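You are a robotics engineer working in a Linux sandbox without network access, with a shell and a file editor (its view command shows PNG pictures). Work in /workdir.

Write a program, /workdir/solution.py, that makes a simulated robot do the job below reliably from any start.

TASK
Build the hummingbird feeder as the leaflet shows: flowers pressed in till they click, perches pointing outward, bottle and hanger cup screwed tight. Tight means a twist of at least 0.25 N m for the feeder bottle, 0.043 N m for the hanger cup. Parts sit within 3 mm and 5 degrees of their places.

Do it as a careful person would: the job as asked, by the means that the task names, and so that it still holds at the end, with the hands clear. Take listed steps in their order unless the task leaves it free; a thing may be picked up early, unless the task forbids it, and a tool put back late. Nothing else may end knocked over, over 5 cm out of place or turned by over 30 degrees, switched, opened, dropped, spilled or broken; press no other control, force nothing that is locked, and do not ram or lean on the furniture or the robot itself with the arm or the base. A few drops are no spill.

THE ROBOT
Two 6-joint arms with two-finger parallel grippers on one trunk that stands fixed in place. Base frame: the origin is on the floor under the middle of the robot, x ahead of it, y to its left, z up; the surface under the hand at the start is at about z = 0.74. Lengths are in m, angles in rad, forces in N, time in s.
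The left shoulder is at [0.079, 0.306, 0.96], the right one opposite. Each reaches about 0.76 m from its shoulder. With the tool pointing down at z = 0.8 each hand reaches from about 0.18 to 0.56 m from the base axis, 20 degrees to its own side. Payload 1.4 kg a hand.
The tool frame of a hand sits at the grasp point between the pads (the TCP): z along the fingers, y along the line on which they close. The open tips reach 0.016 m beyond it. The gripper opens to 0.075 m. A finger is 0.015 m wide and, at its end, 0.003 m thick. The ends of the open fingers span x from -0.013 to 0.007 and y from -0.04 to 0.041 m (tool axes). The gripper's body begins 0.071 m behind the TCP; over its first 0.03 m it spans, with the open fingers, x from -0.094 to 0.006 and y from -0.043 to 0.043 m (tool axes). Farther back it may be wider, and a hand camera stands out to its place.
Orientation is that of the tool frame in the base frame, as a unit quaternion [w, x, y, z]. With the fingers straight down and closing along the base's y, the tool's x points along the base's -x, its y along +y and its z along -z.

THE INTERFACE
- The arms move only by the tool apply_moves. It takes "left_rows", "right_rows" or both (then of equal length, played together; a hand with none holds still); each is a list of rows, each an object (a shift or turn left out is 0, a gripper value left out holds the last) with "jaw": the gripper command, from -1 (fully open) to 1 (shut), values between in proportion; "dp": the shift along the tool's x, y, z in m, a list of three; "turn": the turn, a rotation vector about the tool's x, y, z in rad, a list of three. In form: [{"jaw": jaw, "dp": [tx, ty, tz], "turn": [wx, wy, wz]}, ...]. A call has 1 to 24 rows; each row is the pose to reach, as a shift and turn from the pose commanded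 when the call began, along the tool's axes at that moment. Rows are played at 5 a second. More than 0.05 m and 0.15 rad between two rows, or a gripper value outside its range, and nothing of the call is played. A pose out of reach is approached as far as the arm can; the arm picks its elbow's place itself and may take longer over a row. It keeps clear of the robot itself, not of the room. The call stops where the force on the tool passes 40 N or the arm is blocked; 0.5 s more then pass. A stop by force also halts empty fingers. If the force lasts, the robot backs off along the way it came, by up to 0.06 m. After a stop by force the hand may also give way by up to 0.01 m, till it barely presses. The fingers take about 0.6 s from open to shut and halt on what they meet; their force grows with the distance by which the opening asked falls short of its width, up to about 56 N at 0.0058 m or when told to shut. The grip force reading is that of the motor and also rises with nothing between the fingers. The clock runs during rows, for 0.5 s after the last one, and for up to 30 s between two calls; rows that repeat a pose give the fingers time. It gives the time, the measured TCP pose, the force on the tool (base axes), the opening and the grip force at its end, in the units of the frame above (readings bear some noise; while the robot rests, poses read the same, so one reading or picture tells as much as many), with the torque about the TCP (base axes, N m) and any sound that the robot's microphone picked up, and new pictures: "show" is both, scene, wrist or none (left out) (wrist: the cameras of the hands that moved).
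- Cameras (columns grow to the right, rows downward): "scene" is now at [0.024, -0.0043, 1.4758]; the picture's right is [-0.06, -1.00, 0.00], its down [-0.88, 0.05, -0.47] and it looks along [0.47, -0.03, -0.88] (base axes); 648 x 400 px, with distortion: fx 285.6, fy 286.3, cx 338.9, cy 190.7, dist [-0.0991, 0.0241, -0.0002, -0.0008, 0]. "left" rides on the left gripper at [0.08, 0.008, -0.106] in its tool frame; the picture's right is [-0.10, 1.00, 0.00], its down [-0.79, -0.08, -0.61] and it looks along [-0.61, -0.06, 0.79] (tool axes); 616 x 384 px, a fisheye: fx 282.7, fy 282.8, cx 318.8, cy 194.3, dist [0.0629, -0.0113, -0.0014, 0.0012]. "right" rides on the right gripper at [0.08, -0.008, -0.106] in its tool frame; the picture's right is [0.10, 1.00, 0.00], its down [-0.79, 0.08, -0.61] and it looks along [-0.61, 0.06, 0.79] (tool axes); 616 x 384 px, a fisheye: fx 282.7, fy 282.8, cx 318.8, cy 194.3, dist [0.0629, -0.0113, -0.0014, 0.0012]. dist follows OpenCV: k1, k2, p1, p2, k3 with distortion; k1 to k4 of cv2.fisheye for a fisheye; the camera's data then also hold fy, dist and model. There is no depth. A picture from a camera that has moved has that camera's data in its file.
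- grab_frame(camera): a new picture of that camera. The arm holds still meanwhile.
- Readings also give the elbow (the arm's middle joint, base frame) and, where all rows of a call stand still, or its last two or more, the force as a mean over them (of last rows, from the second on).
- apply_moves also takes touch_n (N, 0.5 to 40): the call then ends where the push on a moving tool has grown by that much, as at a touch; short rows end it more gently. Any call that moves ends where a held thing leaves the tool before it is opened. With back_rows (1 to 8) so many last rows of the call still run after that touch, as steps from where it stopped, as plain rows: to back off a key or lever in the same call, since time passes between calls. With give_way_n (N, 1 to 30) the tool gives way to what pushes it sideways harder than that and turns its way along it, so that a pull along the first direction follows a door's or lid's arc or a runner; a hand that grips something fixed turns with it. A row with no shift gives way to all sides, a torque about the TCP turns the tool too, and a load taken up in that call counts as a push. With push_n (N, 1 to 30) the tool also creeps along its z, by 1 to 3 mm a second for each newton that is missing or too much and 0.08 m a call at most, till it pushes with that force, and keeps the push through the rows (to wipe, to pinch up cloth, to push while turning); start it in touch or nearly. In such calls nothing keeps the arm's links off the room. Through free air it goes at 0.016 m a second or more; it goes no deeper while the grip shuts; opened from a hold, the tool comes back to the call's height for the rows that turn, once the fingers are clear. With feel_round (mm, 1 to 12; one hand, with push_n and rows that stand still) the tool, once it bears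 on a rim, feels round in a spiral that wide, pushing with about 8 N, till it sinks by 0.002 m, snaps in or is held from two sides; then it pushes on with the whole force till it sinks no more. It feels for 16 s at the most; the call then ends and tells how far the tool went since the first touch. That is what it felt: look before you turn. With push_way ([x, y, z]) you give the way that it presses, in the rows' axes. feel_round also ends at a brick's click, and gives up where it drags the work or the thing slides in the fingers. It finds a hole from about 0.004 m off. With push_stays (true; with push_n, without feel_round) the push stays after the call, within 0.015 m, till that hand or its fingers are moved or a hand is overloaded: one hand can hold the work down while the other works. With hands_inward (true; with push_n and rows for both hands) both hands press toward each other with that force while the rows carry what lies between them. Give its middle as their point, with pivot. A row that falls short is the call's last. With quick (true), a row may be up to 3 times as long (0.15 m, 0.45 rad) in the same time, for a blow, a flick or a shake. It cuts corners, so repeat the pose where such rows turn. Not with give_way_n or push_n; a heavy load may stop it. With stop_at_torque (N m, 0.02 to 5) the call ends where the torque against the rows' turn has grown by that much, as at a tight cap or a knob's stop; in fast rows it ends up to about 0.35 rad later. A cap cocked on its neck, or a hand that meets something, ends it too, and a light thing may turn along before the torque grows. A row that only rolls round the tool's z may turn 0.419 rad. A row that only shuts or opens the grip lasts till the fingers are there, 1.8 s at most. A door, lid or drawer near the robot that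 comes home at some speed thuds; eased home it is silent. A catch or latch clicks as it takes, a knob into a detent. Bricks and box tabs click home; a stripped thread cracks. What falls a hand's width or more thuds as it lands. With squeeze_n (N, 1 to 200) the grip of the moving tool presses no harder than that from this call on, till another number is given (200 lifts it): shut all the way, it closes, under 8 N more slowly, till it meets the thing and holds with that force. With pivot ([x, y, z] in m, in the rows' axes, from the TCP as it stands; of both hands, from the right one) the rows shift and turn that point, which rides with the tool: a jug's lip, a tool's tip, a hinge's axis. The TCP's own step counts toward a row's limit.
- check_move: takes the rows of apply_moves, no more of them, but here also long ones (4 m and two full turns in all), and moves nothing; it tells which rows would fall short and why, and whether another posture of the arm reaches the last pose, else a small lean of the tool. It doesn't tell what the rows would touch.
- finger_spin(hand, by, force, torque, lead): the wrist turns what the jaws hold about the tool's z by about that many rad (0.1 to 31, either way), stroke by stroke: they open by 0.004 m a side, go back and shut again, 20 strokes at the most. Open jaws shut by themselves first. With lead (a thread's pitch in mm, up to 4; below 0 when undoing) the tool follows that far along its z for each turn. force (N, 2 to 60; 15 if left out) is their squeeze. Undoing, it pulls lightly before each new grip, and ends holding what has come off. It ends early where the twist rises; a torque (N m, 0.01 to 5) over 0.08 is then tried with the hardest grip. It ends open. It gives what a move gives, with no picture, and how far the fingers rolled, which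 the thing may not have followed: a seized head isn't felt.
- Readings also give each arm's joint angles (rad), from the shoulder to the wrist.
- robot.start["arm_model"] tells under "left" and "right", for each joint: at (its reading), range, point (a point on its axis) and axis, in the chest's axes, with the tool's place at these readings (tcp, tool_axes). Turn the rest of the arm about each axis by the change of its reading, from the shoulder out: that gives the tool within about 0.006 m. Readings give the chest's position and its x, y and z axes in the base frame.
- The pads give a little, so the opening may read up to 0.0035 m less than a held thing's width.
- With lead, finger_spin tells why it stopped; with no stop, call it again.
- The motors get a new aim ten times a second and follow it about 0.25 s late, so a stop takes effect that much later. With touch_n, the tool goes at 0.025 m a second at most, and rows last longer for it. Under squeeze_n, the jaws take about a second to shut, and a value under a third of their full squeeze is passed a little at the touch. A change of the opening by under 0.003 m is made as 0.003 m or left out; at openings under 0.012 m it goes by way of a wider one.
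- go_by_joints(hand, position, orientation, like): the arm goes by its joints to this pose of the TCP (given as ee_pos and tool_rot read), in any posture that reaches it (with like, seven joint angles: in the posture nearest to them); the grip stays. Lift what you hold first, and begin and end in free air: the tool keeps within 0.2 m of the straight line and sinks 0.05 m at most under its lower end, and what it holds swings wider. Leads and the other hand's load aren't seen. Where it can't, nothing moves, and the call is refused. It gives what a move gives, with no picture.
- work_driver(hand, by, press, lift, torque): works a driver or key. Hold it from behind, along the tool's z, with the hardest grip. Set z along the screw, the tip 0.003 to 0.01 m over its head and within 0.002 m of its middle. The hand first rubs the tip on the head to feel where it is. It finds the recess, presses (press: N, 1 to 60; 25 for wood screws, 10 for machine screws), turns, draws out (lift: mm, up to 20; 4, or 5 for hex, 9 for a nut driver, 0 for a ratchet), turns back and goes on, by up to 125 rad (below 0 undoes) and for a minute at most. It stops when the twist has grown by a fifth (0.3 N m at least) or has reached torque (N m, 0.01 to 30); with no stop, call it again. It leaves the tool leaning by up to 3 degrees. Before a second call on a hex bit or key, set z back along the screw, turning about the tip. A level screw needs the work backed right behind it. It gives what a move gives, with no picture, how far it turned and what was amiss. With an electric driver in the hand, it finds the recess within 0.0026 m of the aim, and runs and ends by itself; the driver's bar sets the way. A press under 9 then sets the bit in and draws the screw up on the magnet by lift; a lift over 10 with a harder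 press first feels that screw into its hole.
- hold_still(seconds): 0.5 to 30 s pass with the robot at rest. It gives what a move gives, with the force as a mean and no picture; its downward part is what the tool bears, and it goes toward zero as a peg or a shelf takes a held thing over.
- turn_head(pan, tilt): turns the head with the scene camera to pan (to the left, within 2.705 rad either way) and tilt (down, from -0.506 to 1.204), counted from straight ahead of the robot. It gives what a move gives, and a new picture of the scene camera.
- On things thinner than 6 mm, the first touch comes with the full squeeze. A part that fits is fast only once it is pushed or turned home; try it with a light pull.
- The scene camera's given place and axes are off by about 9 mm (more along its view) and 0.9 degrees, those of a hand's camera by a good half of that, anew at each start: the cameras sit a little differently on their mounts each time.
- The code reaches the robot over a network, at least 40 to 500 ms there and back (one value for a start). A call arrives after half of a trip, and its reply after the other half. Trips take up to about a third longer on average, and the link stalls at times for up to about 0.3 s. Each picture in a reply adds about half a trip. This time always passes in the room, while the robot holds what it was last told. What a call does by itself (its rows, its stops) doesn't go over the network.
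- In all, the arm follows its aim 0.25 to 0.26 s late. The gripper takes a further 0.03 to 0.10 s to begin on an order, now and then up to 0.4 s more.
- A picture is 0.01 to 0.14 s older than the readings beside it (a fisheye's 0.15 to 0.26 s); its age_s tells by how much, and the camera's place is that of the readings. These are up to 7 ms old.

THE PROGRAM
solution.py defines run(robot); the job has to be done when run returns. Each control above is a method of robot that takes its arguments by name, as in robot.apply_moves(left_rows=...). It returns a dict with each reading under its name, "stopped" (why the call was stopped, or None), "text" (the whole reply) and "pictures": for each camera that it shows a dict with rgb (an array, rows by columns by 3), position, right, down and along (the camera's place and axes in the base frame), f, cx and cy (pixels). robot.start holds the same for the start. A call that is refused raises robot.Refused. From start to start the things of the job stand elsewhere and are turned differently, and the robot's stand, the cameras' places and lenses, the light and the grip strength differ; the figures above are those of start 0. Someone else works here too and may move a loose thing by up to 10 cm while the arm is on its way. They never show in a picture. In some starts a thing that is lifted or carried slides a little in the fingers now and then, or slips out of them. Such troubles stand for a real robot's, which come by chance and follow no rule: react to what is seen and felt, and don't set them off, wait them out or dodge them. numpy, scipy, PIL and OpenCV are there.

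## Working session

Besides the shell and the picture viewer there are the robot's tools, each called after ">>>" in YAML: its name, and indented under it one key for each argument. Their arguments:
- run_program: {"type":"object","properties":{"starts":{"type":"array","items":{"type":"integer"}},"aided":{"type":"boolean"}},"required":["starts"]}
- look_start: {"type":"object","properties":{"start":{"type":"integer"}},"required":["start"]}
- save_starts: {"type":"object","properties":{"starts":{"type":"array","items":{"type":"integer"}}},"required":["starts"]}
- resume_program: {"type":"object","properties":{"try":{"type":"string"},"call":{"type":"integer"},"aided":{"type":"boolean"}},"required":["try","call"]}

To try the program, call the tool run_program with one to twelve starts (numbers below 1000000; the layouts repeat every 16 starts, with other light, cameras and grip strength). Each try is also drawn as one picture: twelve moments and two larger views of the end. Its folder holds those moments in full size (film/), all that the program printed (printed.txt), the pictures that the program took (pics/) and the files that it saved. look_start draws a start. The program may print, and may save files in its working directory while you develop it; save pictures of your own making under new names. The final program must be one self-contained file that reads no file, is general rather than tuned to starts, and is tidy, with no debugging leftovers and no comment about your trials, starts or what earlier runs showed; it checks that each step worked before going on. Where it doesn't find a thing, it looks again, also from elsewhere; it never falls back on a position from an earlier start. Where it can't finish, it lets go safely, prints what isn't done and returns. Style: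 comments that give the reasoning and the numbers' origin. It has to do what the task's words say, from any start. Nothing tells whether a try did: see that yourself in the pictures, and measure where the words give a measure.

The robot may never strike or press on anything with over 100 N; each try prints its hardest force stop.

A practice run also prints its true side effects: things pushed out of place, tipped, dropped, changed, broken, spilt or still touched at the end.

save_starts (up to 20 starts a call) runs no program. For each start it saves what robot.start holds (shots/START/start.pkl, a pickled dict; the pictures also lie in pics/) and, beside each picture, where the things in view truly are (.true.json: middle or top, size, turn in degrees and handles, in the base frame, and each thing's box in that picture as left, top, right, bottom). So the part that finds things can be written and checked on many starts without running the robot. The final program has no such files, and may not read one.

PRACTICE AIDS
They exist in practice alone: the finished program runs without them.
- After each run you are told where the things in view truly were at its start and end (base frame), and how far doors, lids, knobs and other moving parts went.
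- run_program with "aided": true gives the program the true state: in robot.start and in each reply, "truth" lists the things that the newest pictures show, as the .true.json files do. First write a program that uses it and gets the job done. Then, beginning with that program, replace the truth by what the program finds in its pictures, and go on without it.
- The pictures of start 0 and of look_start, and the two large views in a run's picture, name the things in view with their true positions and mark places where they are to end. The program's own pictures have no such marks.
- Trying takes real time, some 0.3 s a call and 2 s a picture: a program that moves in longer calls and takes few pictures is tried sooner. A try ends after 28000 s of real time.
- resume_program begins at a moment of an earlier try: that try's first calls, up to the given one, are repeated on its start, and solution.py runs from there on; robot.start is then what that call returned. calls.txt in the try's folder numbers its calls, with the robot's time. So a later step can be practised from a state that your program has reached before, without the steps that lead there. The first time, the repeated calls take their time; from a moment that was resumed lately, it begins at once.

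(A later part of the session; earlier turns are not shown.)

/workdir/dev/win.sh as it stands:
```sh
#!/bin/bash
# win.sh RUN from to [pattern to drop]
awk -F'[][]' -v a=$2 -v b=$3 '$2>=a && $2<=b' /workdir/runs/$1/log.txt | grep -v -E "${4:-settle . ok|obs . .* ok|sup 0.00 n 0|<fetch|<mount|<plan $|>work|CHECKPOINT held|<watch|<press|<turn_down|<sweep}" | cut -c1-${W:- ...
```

```bash
cd /workdir/dev; for s in 83 86 93 94 95 98; do echo == $s; grep -E "FAILED|thud|take_aim" /workdir/runs/048_start$s/log.txt | cut -c1-140; done; D='settle . ok|<watch|CHECK|<fetch|<plan $|press|<turn_down|<sweep';  W=170 sh win.sh 048_start96 150 166 "$D"
```

```text
== 83
[16] >take_aim left lag [  5.  20. -29.   6.  11.  11.] F [-1.4  1.1 -0.5]
[228] FAILED the left hand does not get to the flower
[573] >take_aim left lag [ -3.  22. -31.  10.  -9.  -3.] F [-0.1  1.7  0.5]
[610] FAILED the left arm finds no place to look from
[611] FAILED the left arm finds no place to look from
[730] FAILED no hand can mount the hanger cup as it is held
[808] >take_aim right lag [ -8.  39.  37. -32. -18.  -9.] F [-1.6 -0.1 10.9]
[812] FAILED something is in the way of the hanger cup
[967] FAILED the hanger cup is not where it was
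[975] FAILED the hanger cup is not where it was
== 86
[247] FAILED the left arm finds no free way
[741] FAILED no hand can mount the hanger cup as it is held
[782] FAILED the hanger cup is not where it was
[786] FAILED the hanger cup is not where it was
== 93
[281] FAILED the flower is not where it was
[292] FAILED the flower is not where it was
[339] FAILED the flower has not clicked
== 94
[760] FAILED no hand can mount the hanger cup as it is held
== 95
[245] FAILED the left camera does not find the flower
[294] FAILED the flower is not where it was
[378] FAILED the left fingers have not closed on the flower
[478] >take_aim right lag [  5.  25. -31.   5.   6.  -3.] F [-1.9 -0.2  0.1]
[799] >take_aim right lag [ -4. -15.  -2.   1.  -2.   2.] F [-0.1 -0.7  0.1]
[800] FAILED the right arm stopped: stopped in row 9 (right hand): the held thing left the tool; the commanded pose is now the measured one
== 98
[370] FAILED no hand can mount the perch as it is held
[454] FAILED no hand can mount the perch as it is held
[513] FAILED the left arm finds no free way
[679] >take_aim left lag [  1.  27.  34. -46.  -3.   2.] F [0.5 2.  7.5]
[692] >take_aim left lag [  5.  26.  36. -50.  -7.   5.] F [0.1 1.2 7.3]
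[705] >take_aim left lag [  6.  27.  36. -47.  -9.   8.] F [0.1 1.  8.3]
[711] FAILED the right arm finds no place to look from
[717] >take_aim left lag [  4.  27.  36. -50. -10.   6.] F [-0.7  0.7  7.9]
[728] >take_aim left lag [  5.  34.  24. -39.  -9.   5.] F [-0.2  1.2  6.2]
[739] >take_aim left lag [  4.  29.  33. -50.  -9.  -0.] F [1.4 1.  7.8]
[750] >take_aim left lag [  4.  28.  36. -50.  -9.   4.] F [0.9 1.2 8.1]
[761] >take_aim left lag [  4.  26.  38. -52.  -8.   4.] F [0.8 1.  7.4]
[766] FAILED the right arm finds no place to look from
[772] >take_aim left lag [  4.  28.  35. -48.  -8.   5.] F [-0.5  1.3  8.2]
[783] >take_aim left lag [  5.  30.  32. -45.  -8.   5.] F [0.5 1.2 7.4]
[794] >take_aim left lag [  5.  31.  30. -42.  -9.   4.] F [0.9 1.  7.3]
[805] >take_aim left lag [  6.  34.  24. -40.  -7.   3.] F [-0.2  1.5  6.1]
[816] >take_aim left lag [ -0.  27.  34. -50.  -2.  -0.] F [0.5 0.1 6.8]
[821] FAILED the bottle does not go into its seat
[1087] >take_aim right lag [-13.  26. -45.  48.   4.   6.] F [-0.7 -1.1 -0.5]
[1094] FAILED the right arm finds no place to look from
[1096] >take_aim left lag [ 26. -15.  36. -38.  61.  58.] F [ 2.1 -0.8 -0.5]
[1099] FAILED the left arm stopped: out of reach
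[1146] FAILED the right arm finds no place to look from
[1149] FAILED the right arm finds no place to look from
[150] obs L cover ok sup 0.81 n 371 rel [-0.5 -0.8 0.5 mm -0.0 0.1 -0.1 deg] own 0.1 0.0s
[152] obs L cover ok sup 0.73 0.73 n 395 rel [0.2 0.3 0.0 mm 0.0 -0.0 0.0 deg] own 0.0 0.1s
[159] obs L cover ok sup 0.78 n 416 rel [0.1 0.3 0.9 mm 0.3 0.2 0.1 deg] own 0.9 0.1s
[159] <take width 45.2 grip off [0.3 -0.1 -0.6 mm -0.4 0.1 -0.1 deg]
[159] >insert left seat [ 0.  0. 26.] basin (487.9 -63.6 0.3 | yaw -158.1 tilt 0.1)
[163] apply_moves: stopped in row 5 (left hand): the held thing left the tool; the commanded pose is now the measured one
[163] >take_aim left lag [ 325.  211. -461.   44.  -66.  867.] F [-1.5  0.5 -0.4]
[164] FAILED the left arm stopped: stopped in row 5 (left hand): the held thing left the tool; the commanded pose is now the measured one
```

```bash
cd /workdir/dev; D='settle . ok|CHECK|<fetch|<plan $|<turn_down|<sweep';  W=150 sh win.sh 048_start98 625 700 "$D|obs . (perch|flower|cup|cover)" | head -64; W=150 sh win.sh 048_start98 820 905 "$D|obs|<watch" | head -30
```

```text
[629] obs L bottle ok sup 0.20 0.36 0.34 0.18 0.31 0.34 0.27 0.31 0.31 0.31 0.30 0.32 0.28 0.33 n 134 rel [-4.1 7.0 -0.5 mm 6.0 3.0 0.0 deg] own 10.7 
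[632] settle l NO 2 [-2.7 -4.9 0.4 mm 0.6 -0.6 -0.2 deg] -> [-1.5 -2.5 0.5 mm 0.1 -0.3 0.0 deg]
[633] obs L bottle NO sup 0.23 0.32 0.25 0.21 0.23 0.31 0.29 0.22 0.31 0.29 0.30 0.24 0.25 0.27 n 135 rel [0.0 0.0 0.0 mm 0.0 0.0 0.0 deg] own 0.0 0.5
[639] settle l NO 5 [-1.4 -2.7 0.1 mm 0.2 -0.1 -0.0 deg] -> [-0.6 -1.1 0.2 mm -0.2 -0.1 0.1 deg]
[645] obs L bottle NO sup 0.17 0.20 0.28 0.15 0.31 0.24 0.22 0.22 0.21 0.26 0.19 0.27 0.25 0.23 n 143 rel [0.0 0.0 0.0 mm 0.0 0.0 0.0 deg] own 0.0 1.0
[645] <hand_over width 54.5 grip off [-0.1 1.9 0.2 mm -0.9 -0.0 0.2 deg]
[645] >insert left seat [ 0.   0.  22.8] basin (429.7 133.4 1.0 | yaw -88.8 tilt 0.4)
[651] obs L basin ok sup 0.58 0.59 0.58 0.25 0.19 n 706 rel [1.8 -0.6 1.7 mm 0.1 -0.1 0.0 deg] own 1.7 2.8s
[651] obs L bottle NO sup 0.23 0.26 0.30 0.16 0.31 0.25 0.24 0.26 0.23 0.23 0.22 0.28 0.21 0.24 n 148 rel [0.0 0.0 0.0 mm 0.0 0.0 0.0 deg] own 0.0 0.8
[651] <watch 1/1 in base (-2.3 2.0 55.8 | yaw 60.3 tilt 0.1) sd [9.3 9.1 1.1 mm 4.6 4.6 0.2 deg] F -0.9
[656] obs L basin ok sup 0.62 0.61 0.59 0.23 0.16 n 689 rel [0.6 1.0 0.8 mm 0.4 -0.0 -0.0 deg] own 1.2 2.0s
[656] obs L bottle NO sup 0.23 0.28 0.29 0.16 0.32 0.23 0.28 0.26 0.25 0.22 0.18 0.28 0.22 0.26 n 150 rel [0.0 0.0 0.0 mm 0.0 0.0 0.0 deg] own 0.0 0.8
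[656] obs R basin ok sup 0.82 n 627 rel [-1.4 0.8 -0.2 mm -0.2 0.2 -0.0 deg] own 0.6 0.3s
[656] obs R bottle NO sup 0.31 0.37 n 92 rel [0.0 0.0 0.0 mm 0.0 0.0 0.0 deg] own 0.0 0.1s
[656] <watch 1/2 in base (-2.8 1.3 55.4 | yaw 60.2 tilt 0.3) sd [9.3 9.1 1.1 mm 4.6 4.6 0.2 deg] F -0.9
[660] obs L basin ok sup 0.63 0.63 n 682 rel [0.1 0.3 0.2 mm 0.2 0.1 -0.0 deg] own 0.2 0.7s
[660] obs L bottle NO sup 0.25 0.27 0.28 0.12 0.33 0.25 0.24 0.28 0.27 0.23 0.21 0.28 0.24 0.28 n 149 rel [0.0 0.0 0.0 mm 0.0 0.0 0.0 deg] own 0.0 0.8
[660] obs R basin ok sup 0.82 n 633 rel [0.1 -0.9 -0.4 mm -0.2 -0.1 0.0 deg] own 0.2 0.3s
[660] obs R bottle ok sup 0.21 0.36 n 106 rel [-3.4 -5.1 0.1 mm -2.5 1.7 0.0 deg] own 6.1 0.1s
[660] <watch 2/2 in base (-0.2 -4.2 55.5 | yaw 60.1 tilt 3.5) sd [3.9 2.3 0.8 mm 1.3 2.1 0.1 deg] F -0.9
[663] obs L basin ok sup 0.65 0.65 n 657 rel [-0.8 -0.3 -0.1 mm 0.1 0.1 0.1 deg] own 0.2 0.7s
[663] obs L bottle NO sup 0.23 0.27 0.25 0.21 0.21 0.21 0.29 0.28 0.30 0.21 0.27 0.29 0.23 0.26 n 139 rel [0.0 0.0 0.0 mm 0.0 0.0 0.0 deg] own 0.0 0.8
[663] obs R basin ok sup 0.80 n 596 rel [-0.0 -0.2 -0.2 mm -0.0 0.0 -0.1 deg] own 0.1 0.3s
[663] obs R bottle ok sup 0.41 0.42 n 108 rel [-1.1 0.1 0.1 mm 0.1 0.6 0.0 deg] own 1.2 0.1s
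[663] <watch 2/2 in base (0.3 -0.3 44.8 | yaw 59.8 tilt 0.5) sd [3.0 1.7 0.7 mm 1.0 1.7 0.1 deg] F -0.9
[666] settle l NO 3 [0.1 0.4 -3.2 mm 0.0 -0.5 0.2 deg] -> [0.5 0.6 -2.1 mm 0.1 -0.5 0.1 deg]
[668] <press [-0. -0. -4.] z 158.0 F [-0.5, 0.5, 0.4] w 54.5
[668] <plunge aim [ 0.   0.  22.8] at [-0.9 -0.6 20.6] mouth 15.8 F [-0.5  0.5  0.4]
[670] obs L basin ok sup 0.64 0.64 n 666 rel [-0.3 -0.9 -0.9 mm -0.0 0.0 -0.1 deg] own 0.2 0.8s
[670] obs L bottle NO sup 0.30 0.28 0.23 0.15 0.23 0.16 0.29 0.27 0.29 0.23 0.24 0.28 0.26 0.27 n 144 rel [0.0 0.0 0.0 mm 0.0 0.0 0.0 deg] own 0.0 0.9
[670] obs R basin ok sup 0.79 n 595 rel [0.1 0.1 0.0 mm -0.0 0.0 -0.0 deg] own 0.1 0.3s
[670] obs R bottle ok sup 0.40 0.41 n 111 rel [-0.7 0.2 0.0 mm 0.1 0.4 0.0 deg] own 0.7 0.1s
[670] <watch 2/2 in base (-0.1 -0.8 44.3 | yaw 60.0 tilt 0.0) sd [2.6 1.5 0.6 mm 0.8 1.5 0.1 deg] F 0.4
[672] <load 1.7
[675] obs L basin ok sup 0.64 0.64 n 655 rel [0.2 0.2 0.0 mm 0.1 -0.0 0.0 deg] own 0.0 1.7s
[675] obs L bottle NO sup 0.27 0.26 0.23 0.16 0.25 0.17 0.28 0.29 0.26 0.19 0.26 0.28 0.27 0.25 n 136 rel [0.0 0.0 0.0 mm 0.0 0.0 0.0 deg] own 0.0 1.4
[675] obs R basin ok sup 0.80 n 598 rel [0.1 0.2 0.1 mm 0.0 0.0 -0.0 deg] own 0.1 0.4s
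[675] obs R bottle ok sup 0.41 0.41 n 112 rel [-0.3 0.1 0.0 mm 0.1 0.2 0.0 deg] own 0.3 0.1s
[675] <watch 2/2 in base (-0.1 -0.0 44.7 | yaw 60.0 tilt 0.2) sd [2.3 1.3 0.6 mm 0.7 1.3 0.1 deg] F -1.3
[678] settle l NO 3 [1.1 0.1 -3.1 mm -0.0 -0.2 0.0 deg] -> [0.8 0.1 -2.9 mm -0.0 -0.3 0.0 deg]
[679] >take_aim left lag [  1.  27.  34. -46.  -3.   2.] F [0.5 2.  7.5]
[681] <press [-0. -0. -4.] z 158.8 F [-0.4, 0.1, 2.4] w 54.5
[681] <plunge aim [ 0.4  0.9 22.8] at [-1.3 -0.2 21.4] mouth 15.8 F [-0.4  0.1  2.4]
[683] obs L basin ok sup 0.63 0.63 n 674 rel [-0.0 -0.5 -0.2 mm 0.0 0.0 -0.0 deg] own 0.1 1.4s
[683] obs L bottle NO sup 0.26 0.26 0.25 0.18 0.26 0.26 0.29 0.26 0.26 0.20 0.27 0.30 0.28 0.30 n 137 rel [0.0 0.0 0.0 mm 0.0 0.0 0.0 deg] own 0.0 1.9
[683] obs R basin ok sup 0.77 n 598 rel [0.1 0.2 0.1 mm 0.0 0.0 -0.0 deg] own 0.0 0.7s
[683] obs R bottle ok sup 0.38 0.36 n 116 rel [-0.1 0.1 -0.0 mm 0.1 0.1 0.0 deg] own 0.2 0.3s
[683] <watch 2/2 in base (-0.3 -0.0 44.4 | yaw 60.1 tilt 0.1) sd [2.1 1.2 0.6 mm 0.7 1.2 0.1 deg] F 2.4
[685] <load 2.7
[688] obs L basin ok sup 0.64 0.64 n 665 rel [0.4 0.6 0.2 mm 0.1 -0.1 0.0 deg] own 0.0 1.3s
[688] obs L bottle NO sup 0.28 0.28 0.22 0.17 0.24 0.19 0.33 0.25 0.27 0.20 0.28 0.29 0.27 0.26 n 139 rel [0.0 0.0 0.0 mm 0.0 0.0 0.0 deg] own 0.0 1.3
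[688] obs R basin ok sup 0.75 0.82 n 605 rel [0.5 1.3 0.6 mm 0.0 0.1 -0.2 deg] own 1.5 0.7s
[688] obs R bottle ok sup 0.37 0.37 n 113 rel [-0.0 0.0 0.1 mm 0.0 0.1 -0.0 deg] own 0.1 0.1s
[688] <watch 2/2 in base (-0.9 -0.3 44.1 | yaw 60.2 tilt 0.1) sd [2.0 1.1 0.6 mm 0.6 1.1 0.2 deg] F 0.5
[691] settle l NO 3 [2.1 -1.0 -2.5 mm -0.0 -0.1 -0.2 deg] -> [2.0 -0.6 -2.6 mm -0.0 -0.2 -0.0 deg]
[692] >take_aim left lag [  5.  26.  36. -50.  -7.   5.] F [0.1 1.2 7.3]
[694] <press [-0. -0. -4.] z 158.8 F [0.9, 0.3, 1.5] w 54.5
[694] <plunge aim [ 1.   1.1 22.8] at [-2.6  1.3 21.3] mouth 15.8 F [0.9 0.3 1.5]
[696] obs L basin ok sup 0.65 0.64 n 670 rel [-1.2 -1.6 -0.5 mm -0.1 0.1 0.2 deg] own 0.7 0.8s
[696] obs L bottle NO sup 0.24 0.28 0.20 0.15 0.26 0.17 0.30 0.29 0.25 0.19 0.29 0.29 0.27 0.28 n 140 rel [0.0 0.0 0.0 mm 0.0 0.0 0.0 deg] own 0.0 0.8
[696] obs R basin ok sup 0.79 n 599 rel [0.2 0.3 0.2 mm 0.0 0.0 -0.0 deg] own 0.4 0.3s
[696] obs R bottle ok sup 0.41 0.39 n 111 rel [-0.1 0.0 0.0 mm 0.0 0.1 0.0 deg] own 0.1 0.2s
[696] <watch 2/2 in base (-0.5 1.0 44.5 | yaw 59.9 tilt 0.2) sd [1.8 1.0 0.5 mm 0.6 1.1 0.1 deg] F 1.5
[698] <load 1.7
[821] <load 1.7
[821] FAILED the bottle does not go into its seat
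[822] >lay_down left bottle
[851] IDENT at [0.372 0.358] -> bottle(299.8 321.5 30.8 | yaw 32.6 tilt 91.7) [0.66 0.62 0.62 0.62 0.61 0.61] 3.0s
[851] <plan_slide (430.5 132.0 1.2 | yaw -88.8 tilt 0.3) unease 2.1 edge 0.341 none
[851] >grasp left bottle (299.8 321.5 30.8 | yaw 32.6 tilt 91.7) k344 w55 at [ 4.8  0.  80. ] z [-1.  0. -0.] open 71 tilt 2 c 1.5
[863] settle l NO 5 [-0.6 -1.2 -0.2 mm 0.2 -0.3 -0.1 deg] -> [-1.2 -0.8 -0.4 mm 0.0 -0.4 -0.1 deg]
[867] <take width 54.7 grip off [-2.0 0.4 -0.9 mm -0.1 -1.5 -0.1 deg]
[867] >hand_over left k91 w55 at [-0.    -4.636 43.242] z [ 0.     0.966 -0.259] at (324.3 -121.0 105.0 | yaw 16.9 tilt 127.2)
[888] <hand_over width 54.5 grip off [-0.6 -0.8 -0.5 mm 0.3 0.1 0.0 deg]
[888] >hand_over right k490 w55 at [ -0.    0.  112.8] z [ 0.  0. -1.] at (415.0 -4.4 86.2 | yaw 149.0 tilt 141.5)
```

```bash
cd /workdir/dev; wc -l src/*; cat src/50_arm.py
```

```text
   120 src/10_frames.py
   211 src/20_shapes.py
   281 src/30_vision.py
    70 src/40_belief.py
   375 src/50_arm.py
   110 src/55_kinds.py
   221 src/60_scene.py
   167 src/70_motion.py
   160 src/75_finder.py
   189 src/80_plans.py
   242 src/85_handling.py
    72 src/87_sliding.py
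    95 src/88_screwing.py
   253 src/90_job.py
  2566 total
# ---------------------------------------------------------------- the arms

# Link lengths and joint ranges are those of robot.start["arm_model"], without its dummy third joint.
UPPER_ARM, FOREARM, WRIST, TOOL = 0.264, (0.245, 0.06), 0.074, (0.044, 0.1663)
LOWEST = np.array([-2.583, -1.536, 0.035, -1.536, 0.035, -2.059])
HIGHEST = np.array([3.019, 2.059, 3.054, 1.536, 3.107, 2.059])
# From the readings while pressing on the table: each joint's spring (N m / rad), and how far it stays
# behind its aim through friction (rad).
STIFFNESS = np.array([80, 80, 80, 10, 10, 10.0])
FRICTION = np.array([3.7, 13, 6.5, 5, 7, 5]) * 1e-3
SHORT_MOVE = np.array([0.8, 1.05, 0.7, 0.85, 0.85, 0.75])  # the share of that which shows in moves of a millimetre or two
PLAY = 0.003  # half the first joint's backlash; gravity keeps the others' to one side
# Rough link masses (link, centre, kg): only the trend of the sag matters, its size is estimated.
MASSES = ((1, (0, 0, 0.13), 1.2), (2, (0.12, 0, 0.05), 0.9), (3, (0.05, 0, 0.03), 0.45), (4, (0, 0, 0), 0.35),
          (5, (-0.03, 0, -0.1), 0.8))
DOWN = turn(Y, np.pi)
# What the error model leaves unexplained at one posture.
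WOBBLE = spread(0.7 * MM, 0.004)


def link_frames(sign, q):
    """The six link frames (the last is the tool's) over the arm's foot; sign is 1 for the right arm."""
    q = np.moveaxis(q, -1, 0)
    steps = (shift(z=0.04) @ turn(Z, sign * q[0]), shift(0.02) @ turn(Y, q[1]),
             shift(z=UPPER_ARM) @ turn(Y, q[2] - np.pi / 2), shift(FOREARM[0], 0, FOREARM[1]) @ turn(Y, q[3]),
             shift(WRIST) @ turn(Z, sign * (np.pi / 2 - q[4])),
             turn(X, sign * q[5]) @ turn(Y, np.pi / 2) @ shift(TOOL[0], 0, TOOL[1]))
    frames = [steps[0]]
    for step in steps[1:]:
        frames.append(frames[-1] @ step)
    return np.stack(frames, -3)


def joint_motions(sign, frames):
    """For each joint the motion that one rad gives (..., 6 components, 6 joints), about the frames' origin."""
    axes = np.stack([sign * frames[..., 0, :3, 2], frames[..., 1, :3, 1], frames[..., 2, :3, 1], frames[..., 3, :3, 1],
                     -sign * frames[..., 4, :3, 2], sign * frames[..., 4, :3, 0]], -2)
    return np.swapaxes(np.concatenate([np.cross(frames[..., :3, 3][..., [0, 1, 2, 3, 4, 4], :], axes), axes], -1), -1, -2)


def joints_for(sign, pose):
    """Inverse kinematics, elbow up; NaN where the arm is too short."""
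    wrist = apply(pose, np.array([-TOOL[0], 0, -TOOL[1]]))[..., 0, :]
    swing = np.arctan2(wrist[..., 1], wrist[..., 0])
    local = turn(Z, -swing) @ pose
    yaw, pitch = np.arcsin(np.clip(local[..., 1, 2], -1, 1)), np.arctan2(-local[..., 2, 2], local[..., 0, 2])
    out = np.hypot(wrist[..., 0], wrist[..., 1]) - 0.02 - WRIST * np.cos(pitch)
    up = wrist[..., 2] - 0.04 + WRIST * np.sin(pitch)
    span, fore = np.hypot(out, up), np.hypot(*FOREARM)
    with np.errstate(invalid="ignore"):
        shoulder = np.arctan2(out, up) - np.arccos((UPPER_ARM ** 2 + span ** 2 - fore ** 2) / (2 * UPPER_ARM * span))
        elbow = np.arccos((span ** 2 - UPPER_ARM ** 2 - fore ** 2) / (2 * UPPER_ARM * fore))
    elbow = elbow + np.arctan2(FOREARM[1], FOREARM[0])
    roll = turn(Z, -yaw) @ turn(Y, -pitch) @ local
    return np.stack([sign * swing, shoulder, elbow, (pitch - shoulder - elbow + 1.5 * np.pi) % (2 * np.pi) - np.pi,
                     np.pi / 2 - sign * yaw, sign * np.arctan2(roll[..., 2, 1], roll[..., 1, 1])], -1)


def leeway(q):
    """How far (rad) a posture is from a joint's end, a straight elbow or the wrist's gimbal lock."""
    low, high = LOWEST + [0, 0, 0.45, 0, 0.15, 0], HIGHEST - [0, 0, 0, 0, 0.15, 0]
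    return np.nan_to_num(np.minimum(q - low, high - q).min(-1), nan=-9)


class Joints(Node):
    """The chain from foot to tool.  Estimated for each joint: offset, sag under load, backlash."""

    def __init__(self, belief, foot, sign):
        # Offsets (rad), sag (rad / N m), backlash (rad) and the first joint's play, from fits to many views.
        usual = np.r_[np.zeros(6), 0, 0.4, 1.2, 3, 2, 2, 0, 0, 0, 2, 1, 0, 2.5] * 1e-3
        super().__init__(belief, foot, usual, np.r_[25, 15, 15, 35, 25, 35, 0, 0.5, 1.2, 2.5, 2.5, 2.5, 0, 0, 0, 2, 2, 1.5, 1.2] * 1e-3)
        self.sign, self.read, self.play, self.known = sign, np.zeros(6), 0.0, (None, None, None, None)

    def causes(self, q):
        """(..., 6, 19): what each estimated quantity adds to each joint's angle at these readings."""
        frames = link_frames(self.sign, q)
        motions, load = joint_motions(self.sign, frames), np.zeros(q.shape)
        for link, centre, mass in MASSES:
            place = apply(frames[..., link, :, :], np.array(centre))[..., 0, :]
            rise = motions[..., 2, :] + motions[..., 3, :] * place[..., 1:2] - motions[..., 4, :] * place[..., :1]
            load -= 9.8 * mass * rise * (np.arange(6) <= link)
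        eye = np.eye(6) + 0 * q[..., None]
        return np.concatenate([eye, eye * load[..., None], eye * np.tanh(load / 0.05)[..., None],
                               -eye[..., :1] * self.play_at(q)[..., None, None]], -1)

    def play_at(self, q):
        return np.clip(self.play + (q[..., 0] - self.read[0]) / PLAY, -1, 1)

    def frames(self, q):
        return self.parent.pose() @ link_frames(self.sign, q + self.causes(q) @ self.value)

    def pose(self):
        inputs = (self.read, self.value, self.parent.value)
        if any(new is not old for new, old in zip(inputs, self.known)):
            self.known = inputs + (self.frames(self.read)[5],)
        return self.known[3]

    def motions(self):
        return joint_motions(self.sign, self.frames(self.read)) @ self.causes(self.read)

    def drift(self):
        return self.value - self.prior

    def step(self, change):
        self.value = self.value + change


def camera_pose(picture):
    u, _, v = np.linalg.svd(np.c_[picture["right"], picture["down"], picture["along"]])
    return frame(u @ v, picture["position"])


def eased(count):
    t = np.arange(1, count + 1) / count
    return t * t * (3 - 2 * t)


class Arm:
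    """One arm: where its hand truly is, and moves that allow for its soft, sticky joints."""

    def __init__(self, robot, belief, side):
        self.robot, self.side, self.sign = robot, side, 1 if side == "right" else -1
        self.origin = shift(0.06, -0.3 * self.sign, 0.92)
        self.foot = Node(belief, None, self.origin, spread(2 * MM, (0.012, 0.02, 0.001)))
        self.joints = Joints(belief, self.foot, self.sign)
        self.hand = Node(belief, self.joints, np.eye(4), WOBBLE)
        self.held, self.grip, self.span = None, None, 0.0  # the part in the hand, by which of its grips, how wide
        self.jaw, self.heard = FULL_OPENING, ""
        self.note(robot.start)
        self.aim = self.q
        picture = robot.start["pictures"][side]
        self.camera = Node(belief, self.hand, inverse(self.read_pose(self.q)) @ camera_pose(picture),
                           spread((4 * MM, 4 * MM, 10 * MM), 0.01))
        self.cast = colour_cast(picture["rgb"])

    @property
    def q(self):
        return self.joints.read

    def pose(self):
        return self.hand.pose()

    def read_pose(self, q):
        return self.origin @ link_frames(self.sign, q)[..., 5, :, :]

    def note(self, reply):
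        """Take in a reply's readings.  The position is the steadiest of them, so it refines the angles."""
        q = np.delete(reply[self.side + "_joint angles"], 2)
        told = frame(Rotation.from_quat(np.roll(reply[self.side + "_tool_rot"], -1)).as_matrix(), reply[self.side + "_ee_pos"])
        frames = self.origin @ link_frames(self.sign, q)
        weights = 1 / spread(0.12 * MM, 0.001)
        rows = weights[:, None] * (adjoint(inverse(frames[5])) @ joint_motions(self.sign, frames))
        q = q + np.linalg.solve(rows.T @ rows + np.eye(6) / 0.0006 ** 2, rows.T @ (weights * to_twist(inverse(frames[5]) @ told)))
        # The unexplained error belongs to a posture: it fades as the arm moves on, and a new one comes.
        keep = np.exp(-abs(q - self.q).max() / 0.4)
        covariance = self.hand.belief.covariance
        covariance[self.hand.slot] *= keep
        covariance[:, self.hand.slot] *= keep
        self.hand.loosen(WOBBLE * np.sqrt(1.03 - keep ** 2))
        self.hand.value = self.hand.prior = from_twist(keep * to_twist(self.hand.value))
        self.joints.play, self.joints.read = self.joints.play_at(q), q
        self.width = reply[self.side + "_width"]
        self.force, self.twist = np.array(reply[self.side + "_force"]), reply[self.side + "_moment"][2]
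        self.heard += reply.get("text", "")

    def solve(self, poses):
        """The readings at which the hand truly has these poses."""
        true = joints_for(self.sign, inverse(self.foot.pose()) @ poses)
        q = true - self.joints.value[:6]
        good = leeway(q) > -0.1
        for _ in range(2):
            q[good] = true[good] - self.joints.causes(q[good]) @ self.joints.value
        return q

    def solve_near(self, poses):
        """The same close to the present posture, where the hand's present error holds too."""
        return self.solve(poses @ inverse(self.hand.value))

    def rows(self, aims):
        twists, last = to_twist(inverse(self.read_pose(self.aim)) @ self.read_pose(aims)), np.zeros(3)
        for twist in twists:  # past half a turn, a rotation vector has to run on and not flip
            twist[3:] = last = min(twist[3:], twist[3:] - 2 * np.pi * unit(twist[3:]), key=lambda way: np.linalg.norm(way - last))
        return {self.side + "_rows": [{"dp": t[:3].tolist(), "turn": t[3:].tolist(), "jaw": 1 - 2 * self.jaw / FULL_OPENING}
                                      for t in twists]}

    def allowed(self, corners):
        """Whether the robot, which keeps clear of itself, would go through these postures."""
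        postures = np.vstack([np.linspace(a, b, 24 // len(corners) + 1)[1:] for a, b in zip([self.q] + corners, corners)])
        try:
            return "short" not in self.robot.check_move(**self.rows(postures))["text"]
        except self.robot.Refused:
            return True  # too long to be checked in one go; play notices a row that falls short

    def play(self, aims, **options):
        """Send the joints' aims as rows.  Raises Failed if the robot stops or falls short on the way."""
        for some in np.array_split(aims, (len(aims) + 19) // 20):
            try:
                reply = self.robot.apply_moves(**self.rows(some), **options)
            except self.robot.Refused as refusal:
                raise Failed(f"the robot refuses a move of the {self.side} arm: {refusal}")
            self.note(reply)
            self.aim = some[-1]
            if reply["stopped"] or "out of reach" in reply["text"]:
                self.take_aim()
                raise Failed(f"the {self.side} arm stopped: {reply['stopped'] or 'out of reach'}")

    def take_aim(self):
        """After a stop the robot's commanded pose is unknown: command the present one outright."""
        for _ in range(4):
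            self.aim, pose = self.q, self.read_pose(self.q)
            try:
                return self.note(self.robot.go_by_joints(
                    hand=self.side, position=pose[:3, 3].tolist(), like=np.insert(self.q, 2, 0).tolist(),
                    orientation=np.roll(Rotation.from_matrix(pose[:3, :3]).as_quat(), 1).tolist()))
            except self.robot.Refused:  # too near the robot itself: up and away from it first
                away = pose[:3, :3].T @ [0.006, -0.004 * self.sign, 0.01]
                self.note(self.robot.apply_moves(**{self.side + "_rows": [{"dp": away.tolist()}]}))

    def bearing(self, q):
        """How far the joints' aims have to lead to bear the held part."""
        if not self.held:
            return np.zeros(6)
        return self.winding(q, apply(self.read_pose(q) @ self.held.value, self.held.shape.centre)[0], self.held.kind.weight * Z)

    def lead(self, ways, q=None):
        """What to add to the joints' aims so that they arrive, moving these ways (-1 to 1)."""
        return ways * FRICTION + self.bearing(self.q if q is None else q)

    def spaced(self, aims):
        """The aims, with more between them wherever a step would pass a row's limits (0.05 m, 0.15 rad)."""
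        if not np.isfinite(aims).all():
            raise Failed(f"the {self.side} arm cannot reach that far")
        out, last = [], self.aim
        for aim in aims:
            step = to_twist(inverse(self.read_pose(last)) @ self.read_pose(aim))
            count = int(max(np.linalg.norm(step[:3]) / 0.044, np.linalg.norm(step[3:]) / 0.135)) + 1
            out += list(np.linspace(last, aim, count + 1)[1:])
            last = aim
        return np.array(out)

    def leading(self, postures):
        """Aims for these postures, each joint's leading by its friction in the way that it moves."""
        ways = np.clip((self.aim - self.q - self.lead(0)) / FRICTION, -1, 1)
        aims, last = [], self.q
        for q in postures:
            ways = np.clip(ways + (q - last) / 0.001, -1, 1)
            aims.append(q + self.lead(ways, q))
            last = q
        return np.array(aims + aims[-1:])

    def follow(self, postures):
        self.play(self.spaced(self.leading(postures)))
        # Near itself the robot may cut a row a little short without a word; all later rows would be off by that.
        lag = self.aim - self.q - self.lead(0)
        miss = to_twist(inverse(self.read_pose(self.q)) @ self.read_pose(self.q + lag - np.clip(lag, -2 * FRICTION, 2 * FRICTION)))
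        if (abs(miss) > spread(5 * MM, 0.03)).any():
            self.take_aim()

    def winding(self, postures, point, force, torque=np.zeros(3)):
        """How far each joint's aim has to lead for the hand to exert this force at a point, and this torque."""
        return np.r_[force, torque + np.cross(point, force)] @ joint_motions(self.sign, self.joints.frames(postures)) / STIFFNESS

    def settle(self, held, target, allowed, tries=4):
        """Bring a frame that rides on the hand to a target, within what is allowed along and about its axes.

        The big joints stick and then jump by 2 mm or so, so the wrist makes the last, small corrections.
        Each move lands about 0.7 mm off by chance, so more tries only help by luck.
        """
        for _ in range(tries):
            pose = self.pose() @ held
            miss = to_twist(inverse(pose) @ target) / allowed
            if abs(miss).max() < 1:
                return
            rows = adjoint(inverse(pose)) @ joint_motions(self.sign, self.joints.frames(self.q)) / allowed[:, None]
            for moving in (np.arange(6) > 2, np.ones(6, bool)):
                some = rows * moving
                step = np.linalg.solve(some.T @ some + np.eye(6) / 0.02 ** 2, some.T @ miss)
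                if abs(rows @ step - miss).max() < 0.7:
                    break
            way = np.sign(step) * (abs(step) > 0.001)
            aim = self.q + step * abs(way) + self.lead(way * SHORT_MOVE)
            self.play(self.spaced([(self.aim + aim) / 2, aim, aim]))

    def travel(self, corners):
        """Straight in joint space from corner to corner, slowing at each so that the lag cuts none."""
        postures, last = [], self.q
        for q in corners:
            poses = self.read_pose(np.linspace(last, q, 9))
            steps = to_twist(inverse(poses[:-1]) @ poses[1:])
            count = 12 * max(np.linalg.norm(steps[:, :3], axis=1).max() / 0.04, np.linalg.norm(steps[:, 3:], axis=1).max() / 0.13)
            postures += list(last + eased(int(count) + 2)[:, None] * (q - last))
            last = q
        self.follow(postures)

    def line_to(self, pose, count):
        start = self.pose()
        return self.solve_near(start @ from_twist(eased(count)[:, None] * to_twist(inverse(start) @ pose)))

    def glide(self, pose, pace=0.008):
        """In a straight line, at about that many m a row."""
        step = to_twist(inverse(self.pose()) @ pose)
        postures = self.line_to(pose, int(max(np.linalg.norm(step[:3]) / pace, np.linalg.norm(step[3:]) / 0.07)) + 2)
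        if leeway(postures).min() < -0.02:
            raise Failed(f"the {self.side} arm cannot reach that far")
        self.follow(postures)

    def relax(self):
        """Aim where the joints are, so that they press on nothing."""
        aim = self.q + self.lead(0)
        self.play(self.spaced([(self.aim + aim) / 2, aim]))

    def press(self, point, force):
        """Push with a force at a point of the hand, building it up over a second."""
        aim = self.q + self.lead(0) + self.winding(self.q, point, force)
        try:
            self.play(self.spaced(self.aim + eased(5)[:, None] * (aim - self.aim)))
        except Failed:
            pass  # a hard push counts as a blocked arm; what it has done shows in the part

    def set_jaw(self, opening, **options):
        self.jaw = float(np.clip(opening, 0, FULL_OPENING))
        self.play(self.aim[None], **options)

    def load(self):
        """The weight (N) that the hand bears."""
        return -self.robot.hold_still(seconds=2)[self.side + "_force"][2]

    def gripping(self):
        """Whether the shut fingers have a thing of the expected width between them; the pads give by up to 3.5 mm."""
        return self.width > max(self.span - 4 * MM, 0.4 * self.span)

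    def view(self):
        return View(self.robot.grab_frame(camera=self.side)["pictures"][self.side], self.camera, self.cast)


def finger_spheres():
    """(x, y from the pad's plane, z, radius) of spheres that fill one finger."""
    out = []
    for z in (14, 11, 8, 4, 0, -5, -10, -16, -23, -31, -41, -53):
        x, inner, outer = (np.interp(z, FINGER[:, 0], FINGER[:, k]) for k in (1, 2, 3))
        inner *= z < -25  # the pads themselves are flat
        r = (outer - inner) / 2
        count = int((FINGER_EDGE - x - 2 * r) / max(1.6 * r, 3.2)) + 2
        out += [(along, inner + r, z, r) for along in np.linspace(x + r, FINGER_EDGE - r, count)]
    return np.array(out) * MM


FINGER_SPHERES = finger_spheres()
# Finger slide, roll housing and camera with its stalk (tool frame), and the links (link, x, z, radius), in mm.
BODY_SPHERES = np.array([(x, y, -84, 20) for x in (-80, -56, -32, -8) for y in (-30, 0, 30)]
                        + [(-44, 0, z, 37) for z in (-115, -145, -175, -200)]
                        + [(10, 0, -122, 16), (35, 0, -124, 14), (60, 0, -122, 14), (88, 0, -118, 27)]) * MM
LINK_SPHERES = ([(1, 0, z, 50) for z in (130, 200, 264)] + [(2, x, 60, 48) for x in (40, 90, 140, 190, 245)]
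                + [(3, 37, 20, 48), (3, 74, 35, 48)])


def hand_spheres(opening):
    finger = FINGER_SPHERES + [0, opening / 2, 0, 0]
    return np.vstack([finger, finger * [1, -1, 1, 1], BODY_SPHERES])


def arm_spheres(frames, opening):
    """Centres (..., n, 3) and radii of spheres round the whole arm."""
    hand = hand_spheres(opening)
    links = [apply(frames[..., link, :, :], np.array([x, 0, z]) * MM) for link, x, z, _ in LINK_SPHERES]
    return (np.concatenate([apply(frames[..., 5, :, :], hand[:, :3])] + links, -2),
            np.r_[hand[:, 3], [r * MM for *_, r in LINK_SPHERES]])


def gaps(centres, radii, other_centres, other_radii):
    """For each of the first spheres, the gap to the nearest of the others."""
    squares = (centres ** 2).sum(-1)[..., None] + (other_centres ** 2).sum(-1) - 2 * centres @ other_centres.T
    return (np.sqrt(np.maximum(squares, 0)) - other_radii).min(-1) - radii
```

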